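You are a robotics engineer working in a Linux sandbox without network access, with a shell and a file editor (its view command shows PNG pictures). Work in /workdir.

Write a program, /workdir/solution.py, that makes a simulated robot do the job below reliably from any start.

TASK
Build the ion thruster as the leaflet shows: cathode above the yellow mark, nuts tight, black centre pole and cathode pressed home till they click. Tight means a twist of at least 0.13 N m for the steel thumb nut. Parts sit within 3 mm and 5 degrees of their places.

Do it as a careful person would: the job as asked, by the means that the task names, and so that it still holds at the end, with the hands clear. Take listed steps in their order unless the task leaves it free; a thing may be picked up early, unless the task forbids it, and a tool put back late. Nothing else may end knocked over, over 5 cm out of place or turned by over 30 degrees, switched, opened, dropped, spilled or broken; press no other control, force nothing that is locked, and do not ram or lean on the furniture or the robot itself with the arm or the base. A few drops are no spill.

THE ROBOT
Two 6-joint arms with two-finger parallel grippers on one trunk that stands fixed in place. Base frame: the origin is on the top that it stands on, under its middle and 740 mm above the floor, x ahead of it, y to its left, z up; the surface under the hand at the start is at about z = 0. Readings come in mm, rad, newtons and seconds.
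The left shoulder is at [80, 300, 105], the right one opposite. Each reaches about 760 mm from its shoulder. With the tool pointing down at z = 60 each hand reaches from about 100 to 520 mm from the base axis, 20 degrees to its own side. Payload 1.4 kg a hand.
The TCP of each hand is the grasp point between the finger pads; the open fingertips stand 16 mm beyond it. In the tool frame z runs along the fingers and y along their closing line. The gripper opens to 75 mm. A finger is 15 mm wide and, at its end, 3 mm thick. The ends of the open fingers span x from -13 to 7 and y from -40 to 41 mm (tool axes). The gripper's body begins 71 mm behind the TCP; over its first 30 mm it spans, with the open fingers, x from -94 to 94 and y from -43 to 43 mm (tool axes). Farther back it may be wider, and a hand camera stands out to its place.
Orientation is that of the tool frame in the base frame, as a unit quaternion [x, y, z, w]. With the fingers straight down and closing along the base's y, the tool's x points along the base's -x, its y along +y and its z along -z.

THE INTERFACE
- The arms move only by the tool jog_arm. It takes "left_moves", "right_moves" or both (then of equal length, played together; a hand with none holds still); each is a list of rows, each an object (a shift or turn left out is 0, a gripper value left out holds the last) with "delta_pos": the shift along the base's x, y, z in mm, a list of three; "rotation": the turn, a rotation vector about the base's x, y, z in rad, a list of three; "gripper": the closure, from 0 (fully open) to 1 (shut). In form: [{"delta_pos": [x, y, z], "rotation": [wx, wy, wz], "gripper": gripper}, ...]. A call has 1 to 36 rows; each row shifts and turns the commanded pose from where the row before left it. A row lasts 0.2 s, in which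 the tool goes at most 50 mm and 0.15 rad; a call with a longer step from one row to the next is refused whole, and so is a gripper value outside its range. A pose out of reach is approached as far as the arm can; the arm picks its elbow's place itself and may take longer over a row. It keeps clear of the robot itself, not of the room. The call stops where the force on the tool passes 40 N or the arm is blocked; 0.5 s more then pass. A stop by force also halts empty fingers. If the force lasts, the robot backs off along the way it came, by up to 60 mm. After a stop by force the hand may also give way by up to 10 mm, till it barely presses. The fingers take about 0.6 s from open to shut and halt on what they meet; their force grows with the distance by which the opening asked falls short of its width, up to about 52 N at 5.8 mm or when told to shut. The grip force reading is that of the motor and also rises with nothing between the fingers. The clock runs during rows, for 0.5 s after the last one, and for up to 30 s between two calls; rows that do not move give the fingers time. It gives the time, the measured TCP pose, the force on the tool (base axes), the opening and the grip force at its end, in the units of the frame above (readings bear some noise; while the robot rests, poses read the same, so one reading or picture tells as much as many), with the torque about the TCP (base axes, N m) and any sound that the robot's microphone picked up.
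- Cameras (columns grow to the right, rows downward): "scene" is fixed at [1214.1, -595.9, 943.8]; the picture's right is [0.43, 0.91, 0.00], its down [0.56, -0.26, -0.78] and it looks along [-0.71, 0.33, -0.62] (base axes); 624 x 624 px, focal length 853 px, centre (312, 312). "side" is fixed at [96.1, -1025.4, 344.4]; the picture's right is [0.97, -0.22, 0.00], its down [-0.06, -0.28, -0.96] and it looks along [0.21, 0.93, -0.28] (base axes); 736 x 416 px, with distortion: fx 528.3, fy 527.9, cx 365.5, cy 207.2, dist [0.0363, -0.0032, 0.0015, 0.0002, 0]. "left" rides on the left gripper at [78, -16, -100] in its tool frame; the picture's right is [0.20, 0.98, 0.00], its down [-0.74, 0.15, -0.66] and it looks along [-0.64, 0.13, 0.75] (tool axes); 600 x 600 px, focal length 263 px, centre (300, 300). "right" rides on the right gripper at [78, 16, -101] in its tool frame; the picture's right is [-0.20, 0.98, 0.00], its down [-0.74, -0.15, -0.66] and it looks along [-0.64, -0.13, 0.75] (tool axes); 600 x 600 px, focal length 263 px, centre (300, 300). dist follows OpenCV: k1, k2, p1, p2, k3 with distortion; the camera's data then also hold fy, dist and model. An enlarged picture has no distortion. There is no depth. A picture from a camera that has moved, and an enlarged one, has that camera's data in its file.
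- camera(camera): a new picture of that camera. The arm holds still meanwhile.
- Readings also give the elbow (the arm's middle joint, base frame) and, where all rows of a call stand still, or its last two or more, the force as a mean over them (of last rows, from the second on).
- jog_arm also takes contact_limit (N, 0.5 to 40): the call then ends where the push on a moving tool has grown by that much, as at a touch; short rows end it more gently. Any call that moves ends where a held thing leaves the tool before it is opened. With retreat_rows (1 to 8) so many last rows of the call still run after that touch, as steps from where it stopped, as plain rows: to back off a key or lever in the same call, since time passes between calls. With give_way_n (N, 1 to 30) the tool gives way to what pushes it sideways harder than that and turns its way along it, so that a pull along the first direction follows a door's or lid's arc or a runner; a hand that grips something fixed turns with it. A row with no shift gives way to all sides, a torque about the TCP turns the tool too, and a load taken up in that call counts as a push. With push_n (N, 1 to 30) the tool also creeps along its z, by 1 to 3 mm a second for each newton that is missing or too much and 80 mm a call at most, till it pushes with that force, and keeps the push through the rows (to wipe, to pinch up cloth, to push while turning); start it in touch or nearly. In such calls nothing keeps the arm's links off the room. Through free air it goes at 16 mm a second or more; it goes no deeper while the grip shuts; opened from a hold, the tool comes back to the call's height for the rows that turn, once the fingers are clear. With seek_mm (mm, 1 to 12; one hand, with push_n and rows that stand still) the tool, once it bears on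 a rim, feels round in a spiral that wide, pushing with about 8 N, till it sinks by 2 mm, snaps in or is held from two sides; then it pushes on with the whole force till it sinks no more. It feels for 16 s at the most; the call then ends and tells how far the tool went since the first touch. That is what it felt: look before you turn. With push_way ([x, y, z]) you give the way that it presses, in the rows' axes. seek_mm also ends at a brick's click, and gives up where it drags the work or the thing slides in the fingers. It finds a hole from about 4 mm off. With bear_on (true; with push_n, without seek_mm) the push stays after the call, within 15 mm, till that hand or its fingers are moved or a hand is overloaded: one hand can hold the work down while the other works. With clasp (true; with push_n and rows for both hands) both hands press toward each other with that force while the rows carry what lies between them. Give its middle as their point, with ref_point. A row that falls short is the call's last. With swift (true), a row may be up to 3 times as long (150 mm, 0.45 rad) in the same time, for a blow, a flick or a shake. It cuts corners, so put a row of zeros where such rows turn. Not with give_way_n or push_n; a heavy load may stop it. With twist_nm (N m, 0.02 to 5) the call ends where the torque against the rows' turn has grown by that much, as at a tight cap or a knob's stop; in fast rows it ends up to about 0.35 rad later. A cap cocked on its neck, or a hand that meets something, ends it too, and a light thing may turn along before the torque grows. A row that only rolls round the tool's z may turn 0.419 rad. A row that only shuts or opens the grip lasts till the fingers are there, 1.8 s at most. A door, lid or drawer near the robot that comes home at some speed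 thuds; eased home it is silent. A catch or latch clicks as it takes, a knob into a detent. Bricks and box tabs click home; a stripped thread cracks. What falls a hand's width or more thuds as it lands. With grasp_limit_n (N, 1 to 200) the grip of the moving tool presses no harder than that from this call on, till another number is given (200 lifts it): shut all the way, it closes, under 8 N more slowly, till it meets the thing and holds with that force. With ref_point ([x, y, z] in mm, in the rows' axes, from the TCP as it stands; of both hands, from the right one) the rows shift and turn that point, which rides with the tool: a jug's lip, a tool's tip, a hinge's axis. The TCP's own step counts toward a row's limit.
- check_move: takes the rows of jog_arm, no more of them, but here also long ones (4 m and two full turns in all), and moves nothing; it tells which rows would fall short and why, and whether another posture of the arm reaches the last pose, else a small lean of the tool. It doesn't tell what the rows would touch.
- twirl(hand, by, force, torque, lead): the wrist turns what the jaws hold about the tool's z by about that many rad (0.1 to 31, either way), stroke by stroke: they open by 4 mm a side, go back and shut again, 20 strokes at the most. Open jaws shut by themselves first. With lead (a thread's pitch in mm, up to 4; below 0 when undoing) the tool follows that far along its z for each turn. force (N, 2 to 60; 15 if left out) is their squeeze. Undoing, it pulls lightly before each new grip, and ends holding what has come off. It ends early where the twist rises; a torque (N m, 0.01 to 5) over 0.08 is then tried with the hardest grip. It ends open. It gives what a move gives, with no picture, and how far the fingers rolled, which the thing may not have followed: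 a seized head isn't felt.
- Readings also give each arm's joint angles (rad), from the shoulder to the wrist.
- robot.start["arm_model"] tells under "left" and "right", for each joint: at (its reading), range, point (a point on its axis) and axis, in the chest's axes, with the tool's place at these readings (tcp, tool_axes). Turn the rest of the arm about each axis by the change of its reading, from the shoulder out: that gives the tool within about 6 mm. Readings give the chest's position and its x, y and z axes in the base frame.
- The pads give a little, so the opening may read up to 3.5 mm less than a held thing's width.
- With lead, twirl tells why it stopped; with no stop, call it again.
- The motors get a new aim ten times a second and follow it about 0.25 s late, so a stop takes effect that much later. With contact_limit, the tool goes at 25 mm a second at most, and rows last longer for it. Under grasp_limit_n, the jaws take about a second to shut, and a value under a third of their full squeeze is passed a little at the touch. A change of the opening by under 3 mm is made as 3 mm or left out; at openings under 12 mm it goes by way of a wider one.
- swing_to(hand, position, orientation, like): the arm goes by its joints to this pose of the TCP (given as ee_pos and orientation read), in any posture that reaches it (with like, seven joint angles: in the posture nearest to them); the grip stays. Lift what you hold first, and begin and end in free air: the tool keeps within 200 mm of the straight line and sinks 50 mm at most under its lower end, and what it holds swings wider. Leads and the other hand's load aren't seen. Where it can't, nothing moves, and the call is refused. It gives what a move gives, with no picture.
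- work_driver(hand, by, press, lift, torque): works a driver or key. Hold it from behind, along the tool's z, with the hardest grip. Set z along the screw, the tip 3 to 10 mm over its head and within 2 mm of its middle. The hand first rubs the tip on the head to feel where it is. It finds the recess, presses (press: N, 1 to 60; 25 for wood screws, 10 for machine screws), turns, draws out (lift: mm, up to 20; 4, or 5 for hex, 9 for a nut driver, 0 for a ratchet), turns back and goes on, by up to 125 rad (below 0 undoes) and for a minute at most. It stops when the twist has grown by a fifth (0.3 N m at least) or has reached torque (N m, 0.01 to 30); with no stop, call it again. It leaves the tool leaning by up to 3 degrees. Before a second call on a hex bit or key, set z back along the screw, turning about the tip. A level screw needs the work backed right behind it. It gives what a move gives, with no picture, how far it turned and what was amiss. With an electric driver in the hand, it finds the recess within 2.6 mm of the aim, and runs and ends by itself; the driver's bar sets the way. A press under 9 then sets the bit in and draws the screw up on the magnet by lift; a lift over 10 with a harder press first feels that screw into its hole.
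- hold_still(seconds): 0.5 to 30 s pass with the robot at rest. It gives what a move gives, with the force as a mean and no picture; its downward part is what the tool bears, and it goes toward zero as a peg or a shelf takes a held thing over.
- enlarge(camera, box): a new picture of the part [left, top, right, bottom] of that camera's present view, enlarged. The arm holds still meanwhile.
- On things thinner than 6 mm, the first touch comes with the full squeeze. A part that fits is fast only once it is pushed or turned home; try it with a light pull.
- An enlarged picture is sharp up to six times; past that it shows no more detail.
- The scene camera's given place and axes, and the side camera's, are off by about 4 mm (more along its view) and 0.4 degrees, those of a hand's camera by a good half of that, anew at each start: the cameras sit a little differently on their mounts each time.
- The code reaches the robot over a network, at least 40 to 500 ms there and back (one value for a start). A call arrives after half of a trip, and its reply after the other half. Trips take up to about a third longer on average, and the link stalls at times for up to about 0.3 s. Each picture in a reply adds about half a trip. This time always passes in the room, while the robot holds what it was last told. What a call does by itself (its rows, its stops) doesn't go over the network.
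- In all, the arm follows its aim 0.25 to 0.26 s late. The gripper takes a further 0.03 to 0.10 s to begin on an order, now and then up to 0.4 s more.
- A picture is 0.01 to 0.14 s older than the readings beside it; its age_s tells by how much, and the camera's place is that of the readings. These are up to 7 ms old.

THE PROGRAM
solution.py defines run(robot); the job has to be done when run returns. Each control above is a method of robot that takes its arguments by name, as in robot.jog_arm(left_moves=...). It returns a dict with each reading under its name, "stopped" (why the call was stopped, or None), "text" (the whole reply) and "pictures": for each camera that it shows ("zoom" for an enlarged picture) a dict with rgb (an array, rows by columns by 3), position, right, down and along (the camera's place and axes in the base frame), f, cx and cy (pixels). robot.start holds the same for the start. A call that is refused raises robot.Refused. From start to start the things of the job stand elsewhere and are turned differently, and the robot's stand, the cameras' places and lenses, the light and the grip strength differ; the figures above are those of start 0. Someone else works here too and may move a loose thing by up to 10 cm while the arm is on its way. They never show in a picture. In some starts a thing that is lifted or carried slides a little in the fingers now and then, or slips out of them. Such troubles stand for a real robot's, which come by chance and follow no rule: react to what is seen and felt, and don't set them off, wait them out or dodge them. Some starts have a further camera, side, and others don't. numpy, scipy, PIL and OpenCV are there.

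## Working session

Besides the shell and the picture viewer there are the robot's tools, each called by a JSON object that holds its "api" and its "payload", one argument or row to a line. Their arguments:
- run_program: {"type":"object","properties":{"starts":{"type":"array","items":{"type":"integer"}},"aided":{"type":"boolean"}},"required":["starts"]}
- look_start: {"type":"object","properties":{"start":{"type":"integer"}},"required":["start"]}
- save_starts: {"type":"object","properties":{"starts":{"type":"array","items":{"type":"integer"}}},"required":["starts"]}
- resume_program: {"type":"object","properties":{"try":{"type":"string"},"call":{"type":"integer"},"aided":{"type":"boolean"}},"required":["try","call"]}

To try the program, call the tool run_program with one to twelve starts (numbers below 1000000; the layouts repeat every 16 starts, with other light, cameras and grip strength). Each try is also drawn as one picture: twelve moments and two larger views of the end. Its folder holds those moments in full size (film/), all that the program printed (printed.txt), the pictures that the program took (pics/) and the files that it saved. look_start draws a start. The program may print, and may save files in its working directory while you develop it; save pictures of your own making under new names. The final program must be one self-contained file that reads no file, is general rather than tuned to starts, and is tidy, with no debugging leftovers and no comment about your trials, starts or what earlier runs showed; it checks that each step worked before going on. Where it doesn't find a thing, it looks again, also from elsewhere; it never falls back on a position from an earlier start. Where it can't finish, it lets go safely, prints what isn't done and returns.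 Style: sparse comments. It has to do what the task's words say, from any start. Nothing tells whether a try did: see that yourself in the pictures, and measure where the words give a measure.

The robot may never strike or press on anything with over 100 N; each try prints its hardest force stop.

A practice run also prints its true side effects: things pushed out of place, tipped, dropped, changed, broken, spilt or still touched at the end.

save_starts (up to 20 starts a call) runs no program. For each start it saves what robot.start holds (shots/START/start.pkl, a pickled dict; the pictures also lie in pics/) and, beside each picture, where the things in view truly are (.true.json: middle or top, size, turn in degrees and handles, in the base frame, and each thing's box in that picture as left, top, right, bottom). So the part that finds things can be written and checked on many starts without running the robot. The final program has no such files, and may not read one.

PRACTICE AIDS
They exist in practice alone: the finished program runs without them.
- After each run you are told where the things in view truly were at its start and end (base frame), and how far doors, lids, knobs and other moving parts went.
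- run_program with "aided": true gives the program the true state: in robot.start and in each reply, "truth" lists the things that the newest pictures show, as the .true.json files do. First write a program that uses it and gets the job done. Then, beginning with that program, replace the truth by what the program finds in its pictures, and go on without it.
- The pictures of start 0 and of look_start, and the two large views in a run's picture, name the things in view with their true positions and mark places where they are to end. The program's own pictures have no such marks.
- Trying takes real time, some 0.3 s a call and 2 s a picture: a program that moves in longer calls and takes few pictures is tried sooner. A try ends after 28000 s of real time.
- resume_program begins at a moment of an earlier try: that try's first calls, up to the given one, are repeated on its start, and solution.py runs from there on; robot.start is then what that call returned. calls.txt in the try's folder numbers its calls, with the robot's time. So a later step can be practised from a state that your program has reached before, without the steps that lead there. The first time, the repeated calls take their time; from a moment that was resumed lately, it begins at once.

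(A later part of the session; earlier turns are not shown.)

```bash
cd /workdir && ls && wc -l src/* && cat build.sh && cat src/a_geometry.py src/b_shapes.py
```

```text
bak
build.sh
dev
pics
runs
shots
solution.py
src
start0
  265 src/a_geometry.py
  129 src/b_shapes.py
  183 src/c_vision.py
  217 src/d_arm.py
  212 src/e_finding.py
  183 src/f_world.py
  166 src/g_planning.py
  449 src/h_building.py
 1804 total
#!/bin/bash
# ./build.sh        final program;  ./build.sh dev [extra.py] [state.bin]   with the hooks (and an experiment)
cd /workdir
cat src/*.py > solution.py
if [ "$1" = dev ]; then cat dev/hooks.py >> solution.py; [ -n "$3" ] && echo "STATE = '$(base64 -w0 $3)'" >> solution.py; [ -n "$2" ] && cat "$2" >> solution.py; fi
python -c "import ast;ast.parse(open('/workdir/solution.py').read())" && wc -lc solution.py
"""Builds the ion thruster. Lengths are in mm, angles in rad, poses are 4x4 matrices."""
from functools import cache, cached_property
from itertools import product

import cv2
import numpy as np
from numpy.linalg import inv, norm
from scipy.spatial import ConvexHull
from scipy.spatial.transform import Rotation

DEG = np.pi / 180
UP = np.array([0.0, 0.0, 1.0])
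DOWN = np.diag([-1.0, 1.0, -1.0, 1.0])
CORNERS = ((1, 1), (-1, 1), (-1, -1), (1, -1))


class Trouble(Exception):
    """A step did not work."""


class Lost(Trouble):
    def __init__(self, part):
        super().__init__(f"the {part.kind.name} slipped out of the fingers")
        self.part = part


# ---------------------------------------------------------------- geometry

def frame(R=np.eye(3), p=(0, 0, 0)):
    T = np.zeros(np.broadcast_shapes(np.shape(R)[:-2], np.shape(p)[:-1]) + (4, 4))
    T[..., :3, :3], T[..., :3, 3], T[..., 3, 3] = R, p, 1
    return T


def vector(*parts):
    return np.stack(np.broadcast_arrays(*parts), -1).astype(float)


def shift(x, y, z):
    return frame(p=vector(x, y, z))


def about(axis, a):
    T, i, j = frame(p=vector(0, 0, 0 * a)), (axis + 1) % 3, (axis + 2) % 3
    T[..., i, i] = T[..., j, j] = np.cos(a)
    T[..., j, i], T[..., i, j] = np.sin(a), -np.sin(a)
    return T


def roll(a):
    return about(0, a)


def pitch(a):
    return about(1, a)


def yaw(a):
    return about(2, a)


def nudge(e):
    return frame(Rotation.from_rotvec(e[..., 3:]).as_matrix(), e[..., :3])


def offset(T):
    return np.concatenate([T[..., :3, 3], Rotation.from_matrix(T[..., :3, :3]).as_rotvec()], -1)


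def apply(T, P):
    return np.asarray(P) @ T[:3, :3].T + T[:3, 3]


def unit(v):
    return v / (norm(v, axis=-1, keepdims=True) + 1e-12)


def heading(v):
    return np.arctan2(v[..., 1], v[..., 0])


def angle(a, b):
    return np.arctan2(norm(np.cross(a, b), axis=-1), (a * b).sum(-1))


def spread(move, degrees):
    return np.diag(np.r_[np.ones(3) * move, np.ones(3) * DEG * degrees] ** 2)


def carried(cov, T):
    """A covariance of small moves, in the axes of the frame T."""
    back = T[:3, :3].T
    A = np.block([[back, back @ np.cross(T[:3, 3], np.eye(3))], [np.zeros((3, 3)), back]])
    return A @ cov @ A.T


class Cylinder:
    def __init__(self, r, z0, z1, x=0.0, y=0.0):
        self.r, self.z0, self.z1, self.xy = r, z0, z1, np.array([x, y])

    def distance(self, P):
        out = norm(P[:, :2] - self.xy, axis=1) - self.r
        off = np.maximum(self.z0 - P[:, 2], P[:, 2] - self.z1)
        return np.where((out > 0) & (off > 0), np.hypot(out, off), np.maximum(out, off))

    def crosses(self, P, D, grow):
        o = P[:, :2] - self.xy
        a, b = (D[:, :2] ** 2).sum(1) + 1e-9, (o * D[:, :2]).sum(1)
        w = np.sqrt(np.maximum(b * b - a * ((o * o).sum(1) - (self.r + grow) ** 2), 0))
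        t = (np.array([[self.z0 - grow], [self.z1 + grow]]) - P[:, 2]) / (D[:, 2] + 1e-9)
        return np.maximum((-b - w) / a, t.min(0)).clip(0) < np.minimum((w - b) / a, t.max(0)).clip(None, 1)

    def points(self, step):
        rings = np.linspace(self.z0, self.z1, 2 + int((self.z1 - self.z0) / step))
        return np.vstack([circle(self.r, z, *self.xy, step=step)[0] for z in rings])


class Tube(Cylinder):
    """One sees into it from its ends."""

    def __init__(self, r, bore, z0, z1):
        super().__init__(r, z0, z1)
        self.bore = bore

    def crosses(self, P, D, grow):
        mouth = P + D * (np.where(D[:, 2:] > 0, self.z1, self.z0) - P[:, 2:]) / (D[:, 2:] + 1e-9)
        within = (norm(P[:, :2], axis=1) < self.bore) & (P[:, 2] > self.z0) & (P[:, 2] < self.z1)
        return super().crosses(P, D, grow) & ~(within & (norm(mouth[:, :2], axis=1) < self.bore - grow))


class Hull:
    def __init__(self, corners):
        self.corners = np.array(corners, float)
        self.hull = ConvexHull(self.corners)
        planes = np.unique(self.hull.equations.round(6), axis=0)
        self.n, self.d = planes[:, :3], planes[:, 3]

    def distance(self, P):
        return (P @ self.n.T + self.d).max(1)

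    def crosses(self, P, D, grow):
        rate = D @ self.n.T + 1e-9
        t = (grow - P @ self.n.T - self.d) / rate
        return np.where(rate < 0, t, 0).max(1).clip(0) < np.where(rate > 0, t, 1).min(1).clip(None, 1)

    def points(self, step):
        found = [self.corners]
        for a, b, c in self.corners[self.hull.simplices]:
            n = 1 + int(1.5 * max(norm(b - a), norm(c - a), norm(c - b)) / step)
            u, v = np.nonzero(np.add.outer(np.arange(n + 1), np.arange(n + 1)) <= n)
            found.append(a + np.outer(u / n, b - a) + np.outer(v / n, c - a))
        P = np.vstack(found)
        return P[np.unique(np.floor(P / step), axis=0, return_index=True)[1]]


def box(x0, x1, y0, y1, z0, z1):
    return Hull([(x, y, z) for x in (x0, x1) for y in (y0, y1) for z in (z0, z1)])


def circle(r, z, x=0.0, y=0.0, step=2.0):
    n = max(10, int(2 * np.pi * r / step))
    a = (np.arange(n) + 0.5) * 2 * np.pi / n
    c, s = np.cos(a), np.sin(a)
    return np.c_[x + r * c, y + r * s, z + 0 * a], np.c_[-s, c, 0 * a]


def line(a, b, step=2.0):
    a, b = np.array(a, float), np.array(b, float)
    n = max(2, int(norm(b - a) / step))
    return a + np.outer((np.arange(n) + 1) / (n + 1), b - a), np.tile(unit(b - a), (n, 1))


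def rectangle(x0, x1, y0, y1, z, step=2.0):
    c = [(x0, y0, z), (x1, y0, z), (x1, y1, z), (x0, y1, z)]
    return joined([line(c[i - 1], c[i], step) for i in range(4)])


def joined(edges):
    return np.vstack([e[0] for e in edges]), np.vstack([e[1] for e in edges])


class Shape:
    """Solids hide and collide; edges, rims and the outlines of flanks are sought in pictures.

    A rim (r, z, out, up) is a circle; if it has a normal, it shows only where a face with that normal does.
    """

    def __init__(self, solids, edges=(), rims=(), flanks=(), step=2.0, grid=4.0):
        self.solids, self.edges, self.rims, self.flanks, self.step = solids, list(edges), rims, flanks, step
        self.bound(np.vstack([s.points(grid) for s in solids]))

    @cached_property
    def corners(self):
        return self.points[ConvexHull(self.points).vertices]

    def bound(self, points):
        self.points, self.lo, self.hi = points, points.min(0), points.max(0)
        self.middle, self.radius = (self.lo + self.hi) / 2, norm(self.hi - self.lo) / 2

    def outline(self, eye):
        edges = list(self.edges)
        for r, z, out, up in self.rims:
            P, D = circle(r, z, step=self.step)
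            shows = (unit(eye - P) * unit(np.c_[P[:, :2] * out / r, np.full(len(P), up)])).sum(1) >= 0.12 * any((out, up))
            edges.append((P[shows], D[shows]))
        for c in self.flanks:
            view = eye[:2] - c.xy
            half = np.arccos(min(1.0, c.r / (norm(view) + 1e-9)))
            for a in heading(view) + np.array([half, -half]) if half else ():
                xy = c.xy + c.r * np.array([np.cos(a), np.sin(a)])
                edges.append(line([*xy, c.z0], [*xy, c.z1], self.step))
        return joined(edges)

    def hides(self, P, eye, grow):
        return np.any([s.crosses(P, eye - P, grow) for s in self.solids], axis=0)

    def distance(self, P):
        return np.min([s.distance(P) for s in self.solids], axis=0)


class Group(Shape):
    def __init__(self, bodies):
        self.bodies = bodies
        self.bound(np.vstack([b.points for b in bodies]))

    def outline(self, eye):
        return joined([b.outline(eye) for b in self.bodies])

    def hides(self, P, eye, grow):
        return np.any([b.hides(P, eye, grow) for b in self.bodies], axis=0)

    def distance(self, P):
        return np.min([b.shape.distance(apply(inv(b.pose), P)) for b in self.bodies], axis=0)


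class Body:
    def __init__(self, shape, pose):
        self.shape, self.pose = shape, pose

    @property
    def middle(self):
        return apply(self.pose, self.shape.middle)

    @property
    def points(self):
        return apply(self.pose, self.shape.points)

    def outline(self, eye):
        P, D = self.shape.outline(apply(inv(self.pose), eye))
        return apply(self.pose, P), D @ self.pose[:3, :3].T

    def hides(self, P, eye, grow):
        way, middle = unit(P - eye), self.middle - eye
        hidden = middle @ middle - (way @ middle).clip(0) ** 2 < (self.shape.radius + 2) ** 2
        if hidden.any():
            back = inv(self.pose)
            hidden[hidden] = self.shape.hides(apply(back, P[hidden]), apply(back, eye), grow)
        return hidden

    def clearance(self, P, limit=15.0):
        Q = apply(inv(self.pose), P)
        Q = Q[np.all((Q > self.shape.lo - limit) & (Q < self.shape.hi + limit), axis=1)]
        return min(limit, self.shape.distance(Q).min()) if len(Q) else limit


# ---------------------------------------------------------------- the things and the hand

POSTS = [(38.0 * i, 38.0 * j) for i, j in CORNERS]
DECK, POST_TOP, PLATE_TOP, STUD_TOP, BORE_X, TRAY_FLOOR = 38.0, 82.0, 86.0, 100.0, 39.5, 4.0


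def fixture_shape():
    """The yellow mark lies toward +x."""
    posts = POSTS + [(0, 0)]
    pins = [Cylinder(2.5, 84, 96, *p) for p in POSTS] + [Cylinder(3, 83, 89)]
    base = Hull([(x * i, y * j, z) for x, y, z in ((84.5, 69.5, 0), (84.5, 69.5, 9.7), (83, 68, 12)) for i, j in CORNERS])
    solids = [base, box(-49.3, 49.3, -49.3, 49.3, 30, 37.4), Cylinder(3, 82, 89), *(Cylinder(2.5, 82, 98, *p) for p in POSTS),
              *(Cylinder(5, 32, 80.5, *p) for p in posts)]
    edges = [rectangle(-84.5, 84.5, -69.5, 69.5, 9.7, 4), rectangle(-49.3, 49.3, -49.3, 49.3, 37.4, 3),
             rectangle(56.1, 82, -16, 16, 12, 2), rectangle(-39, 39, -67, -57, 12, 4), circle(2, 90.1),
             *(circle(r, 14.2, 75 * i, 60 * j) for r in (4.3, 2.1) for i, j in CORNERS),
             *(circle(1.2, STUD_TOP, *p) for p in POSTS), *(circle(3.5, POST_TOP, *p) for p in posts)]
    return Shape(solids, edges, flanks=pins + [Cylinder(5, 40, 79, *p) for p in posts], step=3)


def bevel(r, z, size, out, up=1):
    return [(r, z - up * size, out, up), (r - out * size, z, 0, up)]


def both_ends(rims, height):
    return rims + [(r, height - z, out, -up) for r, z, out, up in rims]


def coil_shape(r, h):
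    rims = both_ends([(r - 0.3, h, 0, 0), (r, h - 1.75, 1, 0), *bevel(5.3, h, 1.03, -1)], h)
    return Shape([Tube(r - 0.25, 6.4, 0, h)], rims=rims, flanks=[Cylinder(r - 0.25, 3, h - 3)], step=1.2)


def channel_shape():
    rims = [bevel(r, 48, 0.8, out)[0] for r, out in ((28, 1), (24.9, -1), (15, 1), (11.9, -1))]
    rims += [(28, 0.5, 1, 0), (27.4, 0, 0, -1), (12.4, 0, 0, -1)]
    return Shape([Tube(28, 24.8, 0, 47), Tube(14.8, 11.8, 0, 47)], rims=rims, flanks=[Cylinder(28, 2, 46)], step=2)


def ring_shape():
    rims = both_ends([*bevel(24.5, 18, 1, 1), *bevel(15.6, 18, 1, -1)], 18)
    return Shape([Tube(24.5, 16.6, 1, 17), Tube(23.5, 16.6, 0, 18)], rims=rims, flanks=[Cylinder(24.5, 2, 16)], step=2)


def pole_shape():
    rims = [(11.5, 14.8, 1, 0.3), (10.3, 16, 0, 0), (11.5, 0.3, 0, 0), *bevel(3.3, 0, 0.9, -1, -1)]
    return Shape([Tube(11.5, 4.3, 0.3, 14.8), Cylinder(10.3, 8, 16)], rims=rims, flanks=[Cylinder(11.5, 2, 14)], step=0.8)


def nut_shape():
    rims = [(8.2, 16, 0, 0), (8.6, 6.5, 0, 0), (5.5, 6, 1, -1), *bevel(5.5, 0, 0.5, 1, -1), *both_ends(bevel(2.75, 16, 0.43, -1), 16)]
    solids = [Cylinder(8.55, 6.6, 15.2), Tube(8.2, 3.2, 6, 16), Tube(5.5, 3.2, 0.5, 7), Tube(5, 3.2, 0, 7)]
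    return Shape(solids, rims=rims, flanks=[Cylinder(8.87, 7, 14), Cylinder(5.5, 0.5, 6)], step=0.7)


def plate_shape():
    """The brass block lies toward +x."""
    sides = [line((*a, z), (*b, z), 3) for z in (0, 4) for s in (48, -48) for a, b in (((s, -44), (s, 44)), ((-44, s), (44, s)))]
    block = [rectangle(31, 47.9, -9.9, 9.9, 23.9, 1), circle(5.3, 24, BORE_X, step=1),
             *(line((x, y, 6), (x, y, 22)) for x in (31, 47.9) for y in (-9.9, 9.9))]
    holes = [circle(28.5, 4, step=3), *(circle(2.9, 4, *p, step=1) for p in POSTS)]
    return Shape([box(-48, 48, -48, 48, 0, 4), box(31, 47.9, -9.9, 9.9, 0, 23.9)], sides + block + holes)


def cathode_shape():
    """The thin end is at z = 0."""
    rims = [(3.6, 0, 0, -1), (5.05, 1.4, 1, 0), (8, 16, 1, 0), (8, 22, 1, 0), (7.05, 49.5, 1, 0), (4.55, 52, 0, 1)]
    flanks = [Cylinder(5.05, 2, 15), Cylinder(8, 16.3, 21.7), Cylinder(7.05, 23, 49)]
    return Shape([Cylinder(5, 1.4, 16), Cylinder(8, 16, 22), Cylinder(7, 22, 49.4), Cylinder(3.5, 0, 52)],
                 rims=rims, flanks=flanks, step=0.8)


def tray_shape():
    walls = [box(-125, 125, s * 118, s * 125, 0, 12) for s in (1, -1)] + [box(s * 118, s * 125, -125, 125, 0, 12) for s in (1, -1)]
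    return Shape([box(-125, 125, -125, 125, 0, TRAY_FLOOR), *walls], grid=20)


class Kind:
    """circles are the radii that show on its top; it is gripped across width, at the height grip."""

    def __init__(self, name, count, shape, height, circles, width, grip, reversible=False):
        self.name, self.count, self.shape, self.height = name, count, shape, height
        self.circles, self.width, self.grip, self.reversible = circles, width, grip, reversible
        self.flip = shift(0, 0, height) @ roll(np.pi)


FIXTURE, TRAY = fixture_shape(), tray_shape()
SMALL_COIL = Kind("small coil", 1, coil_shape(11.5, 38), 38, (11.5, 5.5), 23, 27, reversible=True)
LARGE_COIL = Kind("large coil", 4, coil_shape(14, 44), 44, (14, 5.5), 28, 31, reversible=True)
CHANNEL = Kind("ceramic channel", 1, channel_shape(), 48, (28, 25, 15, 12), 56, 40)
RING = Kind("anode ring", 1, ring_shape(), 18, (24, 16), 49, 13, reversible=True)
POLE = Kind("centre pole", 1, pole_shape(), 16, (11,), 23, 11.5)
PLATE = Kind("pole plate", 1, plate_shape(), 4, (28.5,), 17, 12)
NUT = Kind("thumb nut", 4, nut_shape(), 16, (8.2, 3), 18, 11)
CATHODE = Kind("cathode", 1, cathode_shape(), 52, (), 14, 39)
HOLDER = Kind("cathode holder", 1, Shape([Cylinder(18.3, 0, 4.5), Cylinder(10, 0, 23)], flanks=[Cylinder(10, 6, 23)], step=1.5,
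                                         rims=[(18.3, 4.9, 0, 1), (18.3, 0, 1, 0), (10, 24, 0, 1), (5.55, 24, 0, 1), (10, 4.9, 1, 0)]),
              24, (10, 5.5), 20, 12)
KINDS = (PLATE, CHANNEL, RING, LARGE_COIL, SMALL_COIL, HOLDER, CATHODE, NUT, POLE)

OPENING, TIP, PAD = 75.1, 16.0, 12.0
FINGER_PROFILE = ((TIP, -5, 3), (-11, -30, 7.5), (-36, -66, 18.5), (-56, -96, 36))  # z, back x, thickness


def finger_shape(side):
    corners = [[(x, side * y, z) for x in (6.3, back) for y in (0, thick)] for z, back, thick in FINGER_PROFILE]
    return Shape([Hull(a + b) for a, b in zip(corners, corners[1:])] + [box(-92, 7, 0, side * 38, -72, -56)])


FINGERS = {side: finger_shape(side) for side in (1, -1)}
PALM = Shape([box(-94, 7, -50, 50, -84, -60), box(-76, -12, -32, 32, -200, -80)], grid=7)
CAMERA = Shape([box(-12, 70, -12, 12, -112, -88), box(62, 104, -36, 36, -122, -80)], grid=7)


def gripper(tool, gap):
    return [Body(FINGERS[s], tool @ shift(0, s * gap / 2, 0)) for s in (1, -1)] + [Body(PALM, tool)]


def finger_outline(gap, eye):
    """The sharp edges of the fingers that a hand camera at eye has against the background."""
    edges = []
    for s in (1, -1):
        ends = [((5.59, 3.18, 14), (5.77, 6.11, -3)), ((6.13, 8.77, -15), (6.25, 17.06, -35)), ((5.5, 0.5, TIP), (5.5, 2.5, TIP))]
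        if s * eye[1] < gap / 2 - 3:
            ends += [((-8.99, -0.11, 12), (-29.5, 0.71, -11)), ((3.5, 0.1, TIP), (-3.5, 0.1, TIP))]
        edges += [line(*((x, s * (gap / 2 + w), z) for x, w, z in pair), 0.7) for pair in ends]
    return Shape([Cylinder(1, -90, -89)], edges)
```

```bash
cd /workdir && cat src/c_vision.py
```

```text
# ---------------------------------------------------------------- pictures

def coppery(colour):
    r, g, b = np.moveaxis(colour, -1, 0)
    return (r - g > 0.6 * (g - b)) & (r - b > 0.25 * r + 4)


class Picture:
    def __init__(self, data):
        self.rgb, self.f = data["rgb"], data["f"]
        self.centre = np.array([data["cx"], data["cy"]]) - 0.5
        axes = np.array([data["right"], data["down"], data["along"]]).T
        self.pose = self.read_pose = frame(Rotation.from_matrix(axes).as_matrix(), data["position"])
        self.soft = cv2.GaussianBlur(self.rgb.astype(np.float32), (0, 0), 0.8)
        self.grain = max(1.4, 2.6 * float(np.median(np.abs(self.soft[2::4] - self.soft[1:-1:4]))))
        wound = cv2.morphologyEx(coppery(self.soft).astype(np.float32), cv2.MORPH_CLOSE, np.ones((3, 3)))
        self.plain = 1 - cv2.erode(wound, np.ones((5, 5)))  # the turns of a winding are no edges
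        self.hand, self.fields = [], {}

    @property
    def eye(self):
        return self.pose[:3, 3]

    @cached_property
    def free(self):
        """1 where the hand doesn't cover the view."""
        mask = np.ones(self.rgb.shape[:2], np.float32)
        for body in self.hand:
            for solid in body.shape.solids:
                P = apply(body.pose, solid.points(8.0))
                uv = self.project(P[apply(inv(self.pose), P)[:, 2] > 8])
                if len(uv):
                    cv2.fillConvexPoly(mask, cv2.convexHull(uv.round().astype(np.int32)), 0.0)
        return cv2.erode(mask, np.ones((5, 5)))

    def project(self, P):
        Q = apply(inv(self.pose), P)
        return Q[..., :2] / np.maximum(Q[..., 2:], 1.0) * self.f + self.centre

    def tangents(self, P, D):
        uv = self.project(P)
        return uv, unit(self.project(P + 0.1 * D) - uv)

    def on_level(self, uv, z):
        ray = np.concatenate([(uv - self.centre) / self.f, np.ones_like(uv[..., :1])], -1) @ self.pose[:3, :3].T
        return self.eye + ray * (z - self.eye[2]) / np.minimum(ray[..., 2:], -1e-3)

    def inside(self, uv, rim=4):
        return np.all((uv > rim) & (uv < np.array(self.rgb.shape[1::-1]) - 1 - rim), axis=-1)

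    def sees(self, P, blockers=(), grow=1.0):
        seen = self.inside(self.project(P))
        for b in [*self.hand, *blockers]:
            if seen.any():
                seen[seen] = ~b.hides(P[seen], self.eye, grow)
        return seen

    def colours(self, P):
        return sample(self.soft, self.project(P))

    def field(self, blur):
        """Edge directions as doubled angles, of about unit length on a clear edge."""
        if blur not in self.fields:
            self.fields[blur] = direction_field(self.soft, self.plain, self.grain, blur)
        return self.fields[blur]


def sample(image, uv):
    flat = uv.reshape(-1, uv.shape[-2] if uv.ndim > 1 else 1, 2).astype(np.float32)
    rows = [cv2.remap(image, flat[i:i + 30000], None, cv2.INTER_LINEAR, borderMode=cv2.BORDER_REPLICATE)
            for i in range(0, len(flat), 30000)]
    return np.concatenate(rows).reshape(uv.shape[:-1] + image.shape[2:])


def direction_field(image, weight, grain, blur):
    image = cv2.GaussianBlur(image, (0, 0), blur / 2)
    gx, gy = (cv2.Sobel(image, cv2.CV_32F, *d, scale=1 / 8) * weight[..., None] for d in ((1, 0), (0, 1)))
    xx, yy, xy = (gx * gx).mean(2), (gy * gy).mean(2), (gx * gy).mean(2)
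    energy = xx + yy
    floor = (1.5 * grain) ** 2 / max(1.0, blur) + 0.25 * cv2.dilate(energy, np.ones((1 + 2 * int(blur + 1),) * 2))
    return cv2.GaussianBlur(np.dstack([yy - xx, -2 * xy]) / (energy + floor)[..., None], (0, 0), blur / 2)


def support(pic, uv, t, blur):
    """How well the picture's edges run along the tangents t at the points uv."""
    g = sample(pic.field(blur), uv)
    return (g[..., 0] * (t[..., 0] ** 2 - t[..., 1] ** 2) + g[..., 1] * 2 * t[..., 0] * t[..., 1]) * pic.inside(uv)


def peaks(score, size, least, most):
    rows, cols = np.nonzero((score >= cv2.dilate(score, np.ones((size, size)))) & (score > least))
    order = np.argsort(-score[rows, cols])[:most]
    return rows[order], cols[order]


def edges_across(pic, uv, t, reach):
    """Offsets and strengths of the strongest edges on the normal through each point."""
    n = np.c_[t[:, 1], -t[:, 0]]
    s = np.arange(-reach - 1.5, reach + 1.6, 0.5)
    across = uv[:, None] + s[:, None] * n[:, None]
    strips = np.array([sample(pic.soft, across + k * t[:, None]) for k in (-1.5, 0, 1.5)])
    mean = strips.mean(0)
    g = np.sqrt(((mean[:, 2:] - mean[:, :-2]) ** 2).mean(2))
    along = np.sqrt(((strips[2] - strips[0]) ** 2).mean(2))[:, 2:-2] / 3
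    a, b, c = g[:, :-2], g[:, 1:-1], g[:, 2:]
    peak = (b > a) & (b >= c) & (b > pic.grain) & (along < 0.5 * b) & (sample(pic.plain, across[:, 2:-2]) > 0.5)
    at = s[2:-2] + 0.25 * (a - c) / np.minimum(a - 2 * b + c, -1e-6)
    best = np.argsort(-b * peak, axis=1)[:, :5]
    strength = np.take_along_axis(b * peak, best, 1)
    return np.where(strength > 0, np.take_along_axis(at, best, 1), 1e3), strength


def visible_edges(pic, body, blockers, framed=True):
    P, D = body.shape.outline(apply(inv(body.pose), pic.eye))
    W = apply(body.pose, P)
    seen = (pic.sees(W, blockers) if framed else True) & ~body.hides(W, pic.eye, -0.15)
    return P[seen], D[seen]


def image_rates(pic, pose, P, n):
    """Pixels along n that the body's points P move per mm and rad of the body, in its own axes."""
    M = inv(pic.pose) @ pose
    Q = apply(M, P)
    g = (np.c_[n, -(n * Q[:, :2]).sum(1) / Q[:, 2]] * pic.f / Q[:, 2:]) @ M[:3, :3]
    return np.c_[g, np.cross(P, g)]


class Fit:
    def __init__(self, pose, info=None, score=0.0, count=0):
        self.pose, self.info, self.score, self.count = pose, info, score, count


def settle(pic, body, start, cov, blockers, width):
    """Slides the body's edges onto the picture's, from the pose start, with the body's pose as the prior."""
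    pose, prior = start, inv(cov)
    for wide, narrow in ((width, width / 2), (width / 2, 1.0), (1.2, 0.6)):
        P, D = visible_edges(pic, Body(body.shape, pose), blockers)
        if len(P) < 12:
            return Fit(body.pose)
        uv, t = pic.tangents(apply(pose, P), D @ pose[:3, :3].T)
        at, strength = edges_across(pic, uv, t, np.ceil(2.5 * wide))
        J = image_rates(pic, pose, P, np.c_[t[:, 1], -t[:, 0]])
        away, e = offset(inv(body.pose) @ pose), np.zeros(6)
        trust = np.sqrt(strength / (strength.max(1, keepdims=True) + 3 * pic.grain))
        for sigma in np.geomspace(wide, narrow, 8):
            r = at - (J @ e)[:, None]
            w = trust * np.exp(-0.5 * (r / sigma) ** 2)
            w *= min(1.0, 60 / len(P)) / (w.sum(1, keepdims=True) + 0.1) / (0.8 * sigma) ** 2
            info = J.T @ (J * w.sum(1, keepdims=True))
            e += np.linalg.solve(info + prior, J.T @ (w * r).sum(1) - prior @ (away + e))
        pose = pose @ nudge(e)
    hits = np.abs(at - (J @ e)[:, None]).min(1) < 1.1
    return Fit(pose, info, hits.mean(), len(P))


def fit(pic, body, cov, blockers=(), tries=3):
    """The pose near the body's, within cov, at which its edges best match the picture."""
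    P, D = visible_edges(pic, body, blockers)
    if len(P) < 12:
        return Fit(body.pose)
    uv, t = pic.tangents(apply(body.pose, P), D @ body.pose[:3, :3].T)
    J = np.array([image_rates(pic, body.pose, P, np.tile(n, (len(P), 1))) for n in np.eye(2)])
    mean = J.mean(1)
    sway = mean @ cov @ mean.T
    reach = min(90.0, 3 * np.sqrt(np.linalg.eigvalsh(sway)[1]) + 2)
    gain = cov @ mean.T @ inv(sway + 0.1 * np.eye(2))
    rest = J - mean[:, None]
    width = np.clip(np.sqrt(np.einsum("kni,ij,knj->", rest, cov - gain @ mean @ cov, rest) / len(P)), 2.0, 6.0)
    blur = 2 if max(width, reach / 12) < 3 else 4
    steps = np.arange(-reach, reach + 1, blur / 2)
    grid = np.stack(np.meshgrid(steps, steps), -1)
    few = slice(None, None, 1 + len(P) // 150)
    score = support(pic, uv[few] + grid[..., None, :], t[few], blur).mean(-1)
    score *= np.exp(-0.02 * ((grid @ inv(sway + 4 * np.eye(2))) * grid).sum(-1))
    starts = [grid[r, c] for r, c in zip(*peaks(score.astype(np.float32), 5, 0.6 * score.max(), tries))]
    fits = [settle(pic, body, body.pose @ nudge(gain @ s), cov, blockers, width) for s in starts]
    best = max(fits, key=lambda f: f.score, default=Fit(body.pose))
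    if tries > 1 and 0.4 < best.score < 0.85:  # edges that lie close together mislead as to the distance
        fits = [settle(pic, body, shift(*s * (body.middle - pic.eye)) @ best.pose, cov, blockers, 2.0) for s in (-0.02, 0.02)]
        best = max(best, *fits, key=lambda f: f.score)
    return best
```

```bash
cd /workdir && cat src/d_arm.py
```

```text
# ---------------------------------------------------------------- arms

SHOULDER, UPPER_ARM, FOREARM, FOREARM_BEND, WRIST_LINK = (20.0, 105.0), 264.0, 252.2, 0.2403, 74.0
WRIST = np.array([-44.0, 0.0, -166.3])  # in the tool frame
LOWEST = np.array([-2.2, -1.5, 0.42, -1.536, -1.536, -2.059])
HIGHEST = np.array([2.2, 2.0, 3.0, 1.536, 1.536, 2.059])
SQUEEZE = 50
TYPICAL = np.array([0.0, 0.45, 1.45, 1.25, 0.0, 0.0])

# What the readings don't know of an arm: joint offsets, sag, the places of base and tool, and play.
OFFSETS, SAG, BASE, TOOL, PLAY, DRIFT = slice(0, 6), slice(6, 10), slice(10, 16), slice(16, 22), slice(22, 28), slice(28, 31)
DOUBT = np.r_[np.array([1, 1.5, 1.5, 4, 3, 3]) * DEG, np.full(4, 0.8 * DEG), 6, 6, 6, np.full(3, 0.4 * DEG),
              1.5, 1.5, 1.5, np.full(3, 0.6 * DEG), np.array([0.08, 0.04, 0.04, 0.08, 0.08, 0.1]) * DEG, 0.3, 0.3, 0.3]


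def linkage(q):
    """Shoulder, elbow, wrist joint and wrist centre about the arm's base. q is azimuth, three pitches, tilt, roll."""
    out = vector(np.cos(q[..., 0]), np.sin(q[..., 0]), 0)
    points = [SHOULDER[0] * out + SHOULDER[1] * UP]
    pitches = np.moveaxis(np.cumsum(q[..., 1:4], -1) - [0, FOREARM_BEND, 0], -1, 0)[..., None]
    for length, a in zip((UPPER_ARM, FOREARM, WRIST_LINK), pitches):
        points.append(points[-1] + length * (np.sin(a) * out + np.cos(a) * UP))
    return points


def forward(q):
    R = (yaw(q[..., 0]) @ pitch(q[..., 1:4].sum(-1) - np.pi) @ roll(-q[..., 4]) @ yaw(-q[..., 5]) @ DOWN)[..., :3, :3]
    return frame(R, linkage(q)[3] - R @ WRIST)


def backward(T):
    """The joints for tool poses about the arm's base; out of reach, the elbow is past its limit."""
    centre = T[..., :3, 3] + T[..., :3, :3] @ WRIST
    azimuth = heading(centre)
    M = yaw(-azimuth) @ T @ DOWN
    hand = np.pi + np.arctan2(M[..., 0, 2], M[..., 2, 2])
    r = norm(centre[..., :2], axis=-1) - SHOULDER[0] - WRIST_LINK * np.sin(hand)
    z = centre[..., 2] - SHOULDER[1] - WRIST_LINK * np.cos(hand)
    bend = np.arccos(np.clip((r * r + z * z - UPPER_ARM ** 2 - FOREARM ** 2) / (2 * UPPER_ARM * FOREARM), -1, 1))
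    shoulder = np.arctan2(r, z) - np.arctan2(FOREARM * np.sin(bend), UPPER_ARM + FOREARM * np.cos(bend))
    elbow = bend + FOREARM_BEND
    return vector(azimuth, shoulder, elbow, hand - shoulder - elbow, np.arcsin(M[..., 1, 2].clip(-1, 1)),
                  -np.arctan2(M[..., 1, 0], M[..., 1, 1]))


def margin(q):
    """How far the joints are from their limits; the last bend of the elbow adds little reach."""
    return np.minimum((q - LOWEST) * [1, 1, 0.3, 1, 1, 1], HIGHEST - q).min(-1)


def bending(q, errors):
    """True joint angles less read ones."""
    weight = (forward(q) @ [-35, 0, -120, 1])[..., :3]
    levers = [(yaw(-q[..., 0])[..., :3, :3] @ (weight - p)[..., None])[..., 0] / 300 for p in linkage(q)]
    sag = errors[..., SAG] * vector(levers[0][..., 0], levers[1][..., 0], levers[2][..., 0], levers[3][..., 1])
    return errors[..., OFFSETS] + errors[..., PLAY] + sag @ np.eye(4, 6, 1)


class Belief:
    """A Kalman filter over the errors of both arms and the fixture's x, y and turn."""

    def __init__(self):
        self.x = np.zeros(2 * len(DOUBT) + 3)
        self.P = np.diag(np.r_[DOUBT, DOUBT, 1, 1, 1] ** 2)

    def rates(self, pose_of, x):
        poses = pose_of(x + 1e-4 * np.eye(len(x) + 1, len(x), -1))
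        return poses[0], offset(inv(poses[0]) @ poses[1:]).T / 1e-4

    def doubt(self, pose_of):
        H = self.rates(pose_of, self.x)[1]
        return H @ self.P @ H.T

    def update(self, pose_of, measured, info, noise):
        x = self.x
        for _ in range(3):
            expected, H = self.rates(pose_of, x)
            gain = self.P @ H.T @ np.linalg.solve(np.eye(6) + info @ (H @ self.P @ H.T + noise), info)
            x = self.x + gain @ (offset(inv(expected) @ measured) + H @ (x - self.x))
        P = self.P - gain @ H @ self.P
        self.x, self.P = x, (P + P.T) / 2

    def fade(self, which, keep, sigma):
        self.x[which] *= keep
        self.P[which] *= keep
        self.P[:, which] *= keep
        self.P[which, which] += (1 - keep ** 2) * sigma ** 2


class Arm:
    """Poses going in and out are true ones, as far as the belief knows; read and q are in the robot's terms."""

    def __init__(self, robot, side, belief):
        self.robot, self.side, self.belief = robot, side, belief
        self.outward = 1 if side == "left" else -1
        self.errors = np.arange(len(DOUBT)) + len(DOUBT) * (side == "right")
        foot = np.add(robot.start["arm_model"][side]["point"][0], robot.start["chest position"])
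        self.base = shift(foot[0], foot[1], 0)
        self.held, self.hold, self.heard = None, None, []
        self.take(robot.start)
        self.lens = Picture(robot.start["pictures"][side])
        self.given_mount = self.mount = inv(self.read) @ self.lens.pose

    def take(self, reply):
        self.reply = reply
        self.read = frame(Rotation.from_quat(reply[self.side + "_orientation"]).as_matrix(), reply[self.side + "_ee_pos"])
        self.gap, self.force = reply[self.side + "_finger_gap"], np.array(reply[self.side + "_force"])
        self.q = backward(inv(self.base) @ self.read)
        self.twist = reply[self.side + "_ft_torque"][2]
        self.heard += str(reply.get("heard") or "").replace(",", " ").split()

    def true_base(self, errors):
        moved = forward(TYPICAL + bending(TYPICAL, errors) - errors[..., PLAY]) - forward(TYPICAL)
        return self.base @ frame(p=errors[..., DRIFT] - moved[..., :3, 3]) @ nudge(errors[..., BASE])

    def tool_at(self, q, x=None):
        errors = (self.belief.x if x is None else x)[..., self.errors]
        return self.true_base(errors) @ forward(q + bending(q, errors)) @ nudge(errors[..., TOOL])

    @property
    def tool(self):
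        return self.tool_at(self.q)

    def joints(self, tool):
        errors = self.belief.x[self.errors]
        q = backward(inv(self.true_base(errors)) @ tool @ inv(nudge(errors[TOOL])))
        return q - bending(q - errors[OFFSETS], errors)

    def margin(self, q):
        return np.minimum(margin(q), margin(q + self.belief.x[self.errors][OFFSETS]) + 0.02)

    def picture(self, box=None):
        if box is None:
            data = self.robot.camera(camera=self.side)["pictures"][self.side]
        else:
            data = self.robot.enlarge(camera=self.side, box=[int(v) for v in box])["pictures"]["zoom"]
        pic = Picture(data)
        pic.arm, pic.gap, pic.q = self, self.gap, backward(inv(self.base) @ pic.pose @ inv(self.given_mount))
        return self.posed(pic)

    def posed(self, pic):
        pic.tool = self.tool_at(pic.q)
        pic.pose, pic.hand = pic.tool @ self.mount, gripper(pic.tool, pic.gap)
        return pic

    def view(self, P, q=None):
        """Which of the points the hand camera has in view, past the hand."""
        self.lens.q, self.lens.gap = (self.q, self.gap) if q is None else (q, OPENING)
        return self.posed(self.lens).sees(P)

    def zoom(self, points, rim=8.0):
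        """An enlarged picture that takes in the points, with rim mm to spare."""
        Q = apply(inv(self.tool @ self.mount), points)
        size, depth = len(self.lens.rgb), np.maximum(Q[:, 2:], 20)
        uv = np.vstack([(Q[:, :2] + d) / depth for d in (rim, -rim)]) * self.lens.f + self.lens.centre
        lo, hi = uv.min(0).clip(0, size), uv.max(0).clip(0, size)
        half = int(np.clip((hi - lo).max(), size / 6, size) / 2)
        middle = np.clip((lo + hi) // 2, half, size - half)
        return self.picture([*(middle - half), *(middle + half)])

    def jog(self, rows, **options):
        """Plays the rows; tells whether they ran to their end."""
        before = self.q
        for i in range(0, len(rows), 36):
            self.take(self.robot.jog_arm(**{self.side + "_moves": rows[i:i + 36]}, **options))
            if self.reply["stopped"]:
                break
        keep = 0.9 * np.exp(-np.abs(self.q - before).sum() / 0.6)
        self.belief.fade(self.errors[PLAY.start:], keep, DOUBT[PLAY.start:])
        if self.held and self.gap < self.held.kind.width - 6:
            self.held.pose, part, self.held = self.tool @ self.hold, self.held, None
            raise Lost(part)
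        return not self.reply["stopped"]

    def rows(self, postures, step, swing):
        rows, last = [], self.read
        for T in self.base @ forward(np.array(postures)):
            move, spin = T[:3, 3] - last[:3, 3], offset(T @ inv(last))[3:]
            n = int(1 + max(norm(move) / step, norm(spin) / swing))
            rows += [{"delta_pos": (move / n).tolist(), "rotation": (spin / n).tolist()}] * n
            last = T
        return rows

    def follow(self, postures, step=35.0, within=4.0, **options):
        """Goes through the postures and makes up for what the soft joints lag at the end."""
        for _ in range(4):
            if not self.jog(self.rows(postures, step, 0.3 if options.get("swift") else 0.13), **options):
                return False
            postures = postures[-1:]
            lag = offset(inv(self.read) @ self.base @ forward(postures[0]))
            if max(norm(lag[:3]), 40 * norm(lag[3:])) < within:
                break
        return True

    def move(self, *tools, step=12.0, within=2.0, **options):
        """Goes straight through the poses."""
        postures = self.joints(np.array(tools))
        if self.margin(postures).min() < -0.01:
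            raise Trouble("a pose is out of reach")
        return self.follow(postures, step, within, **options)

    def rise(self, height):
        """Goes straight up, as far as it can, till the fingertips and their load are at that height."""
        low = (self.tool @ [0, 0, TIP, 1])[2]
        if self.held:
            low = min(low, apply(self.tool @ self.hold, self.held.shape.corners)[:, 2].min())
        way = self.joints(shift(0, 0, np.arange(5, max(6, height - low), 5)) @ self.tool)
        way = way[np.cumprod(self.margin(way) > 0.02) > 0]
        if len(way) > 1:
            self.follow(way)

    def open(self, gap):
        self.held = None
        self.jog([{"gripper": float(np.clip(1 - gap / OPENING, 0, 1))}])

    def shut(self):
        self.jog([{"gripper": 1.0}], grasp_limit_n=SQUEEZE)
```

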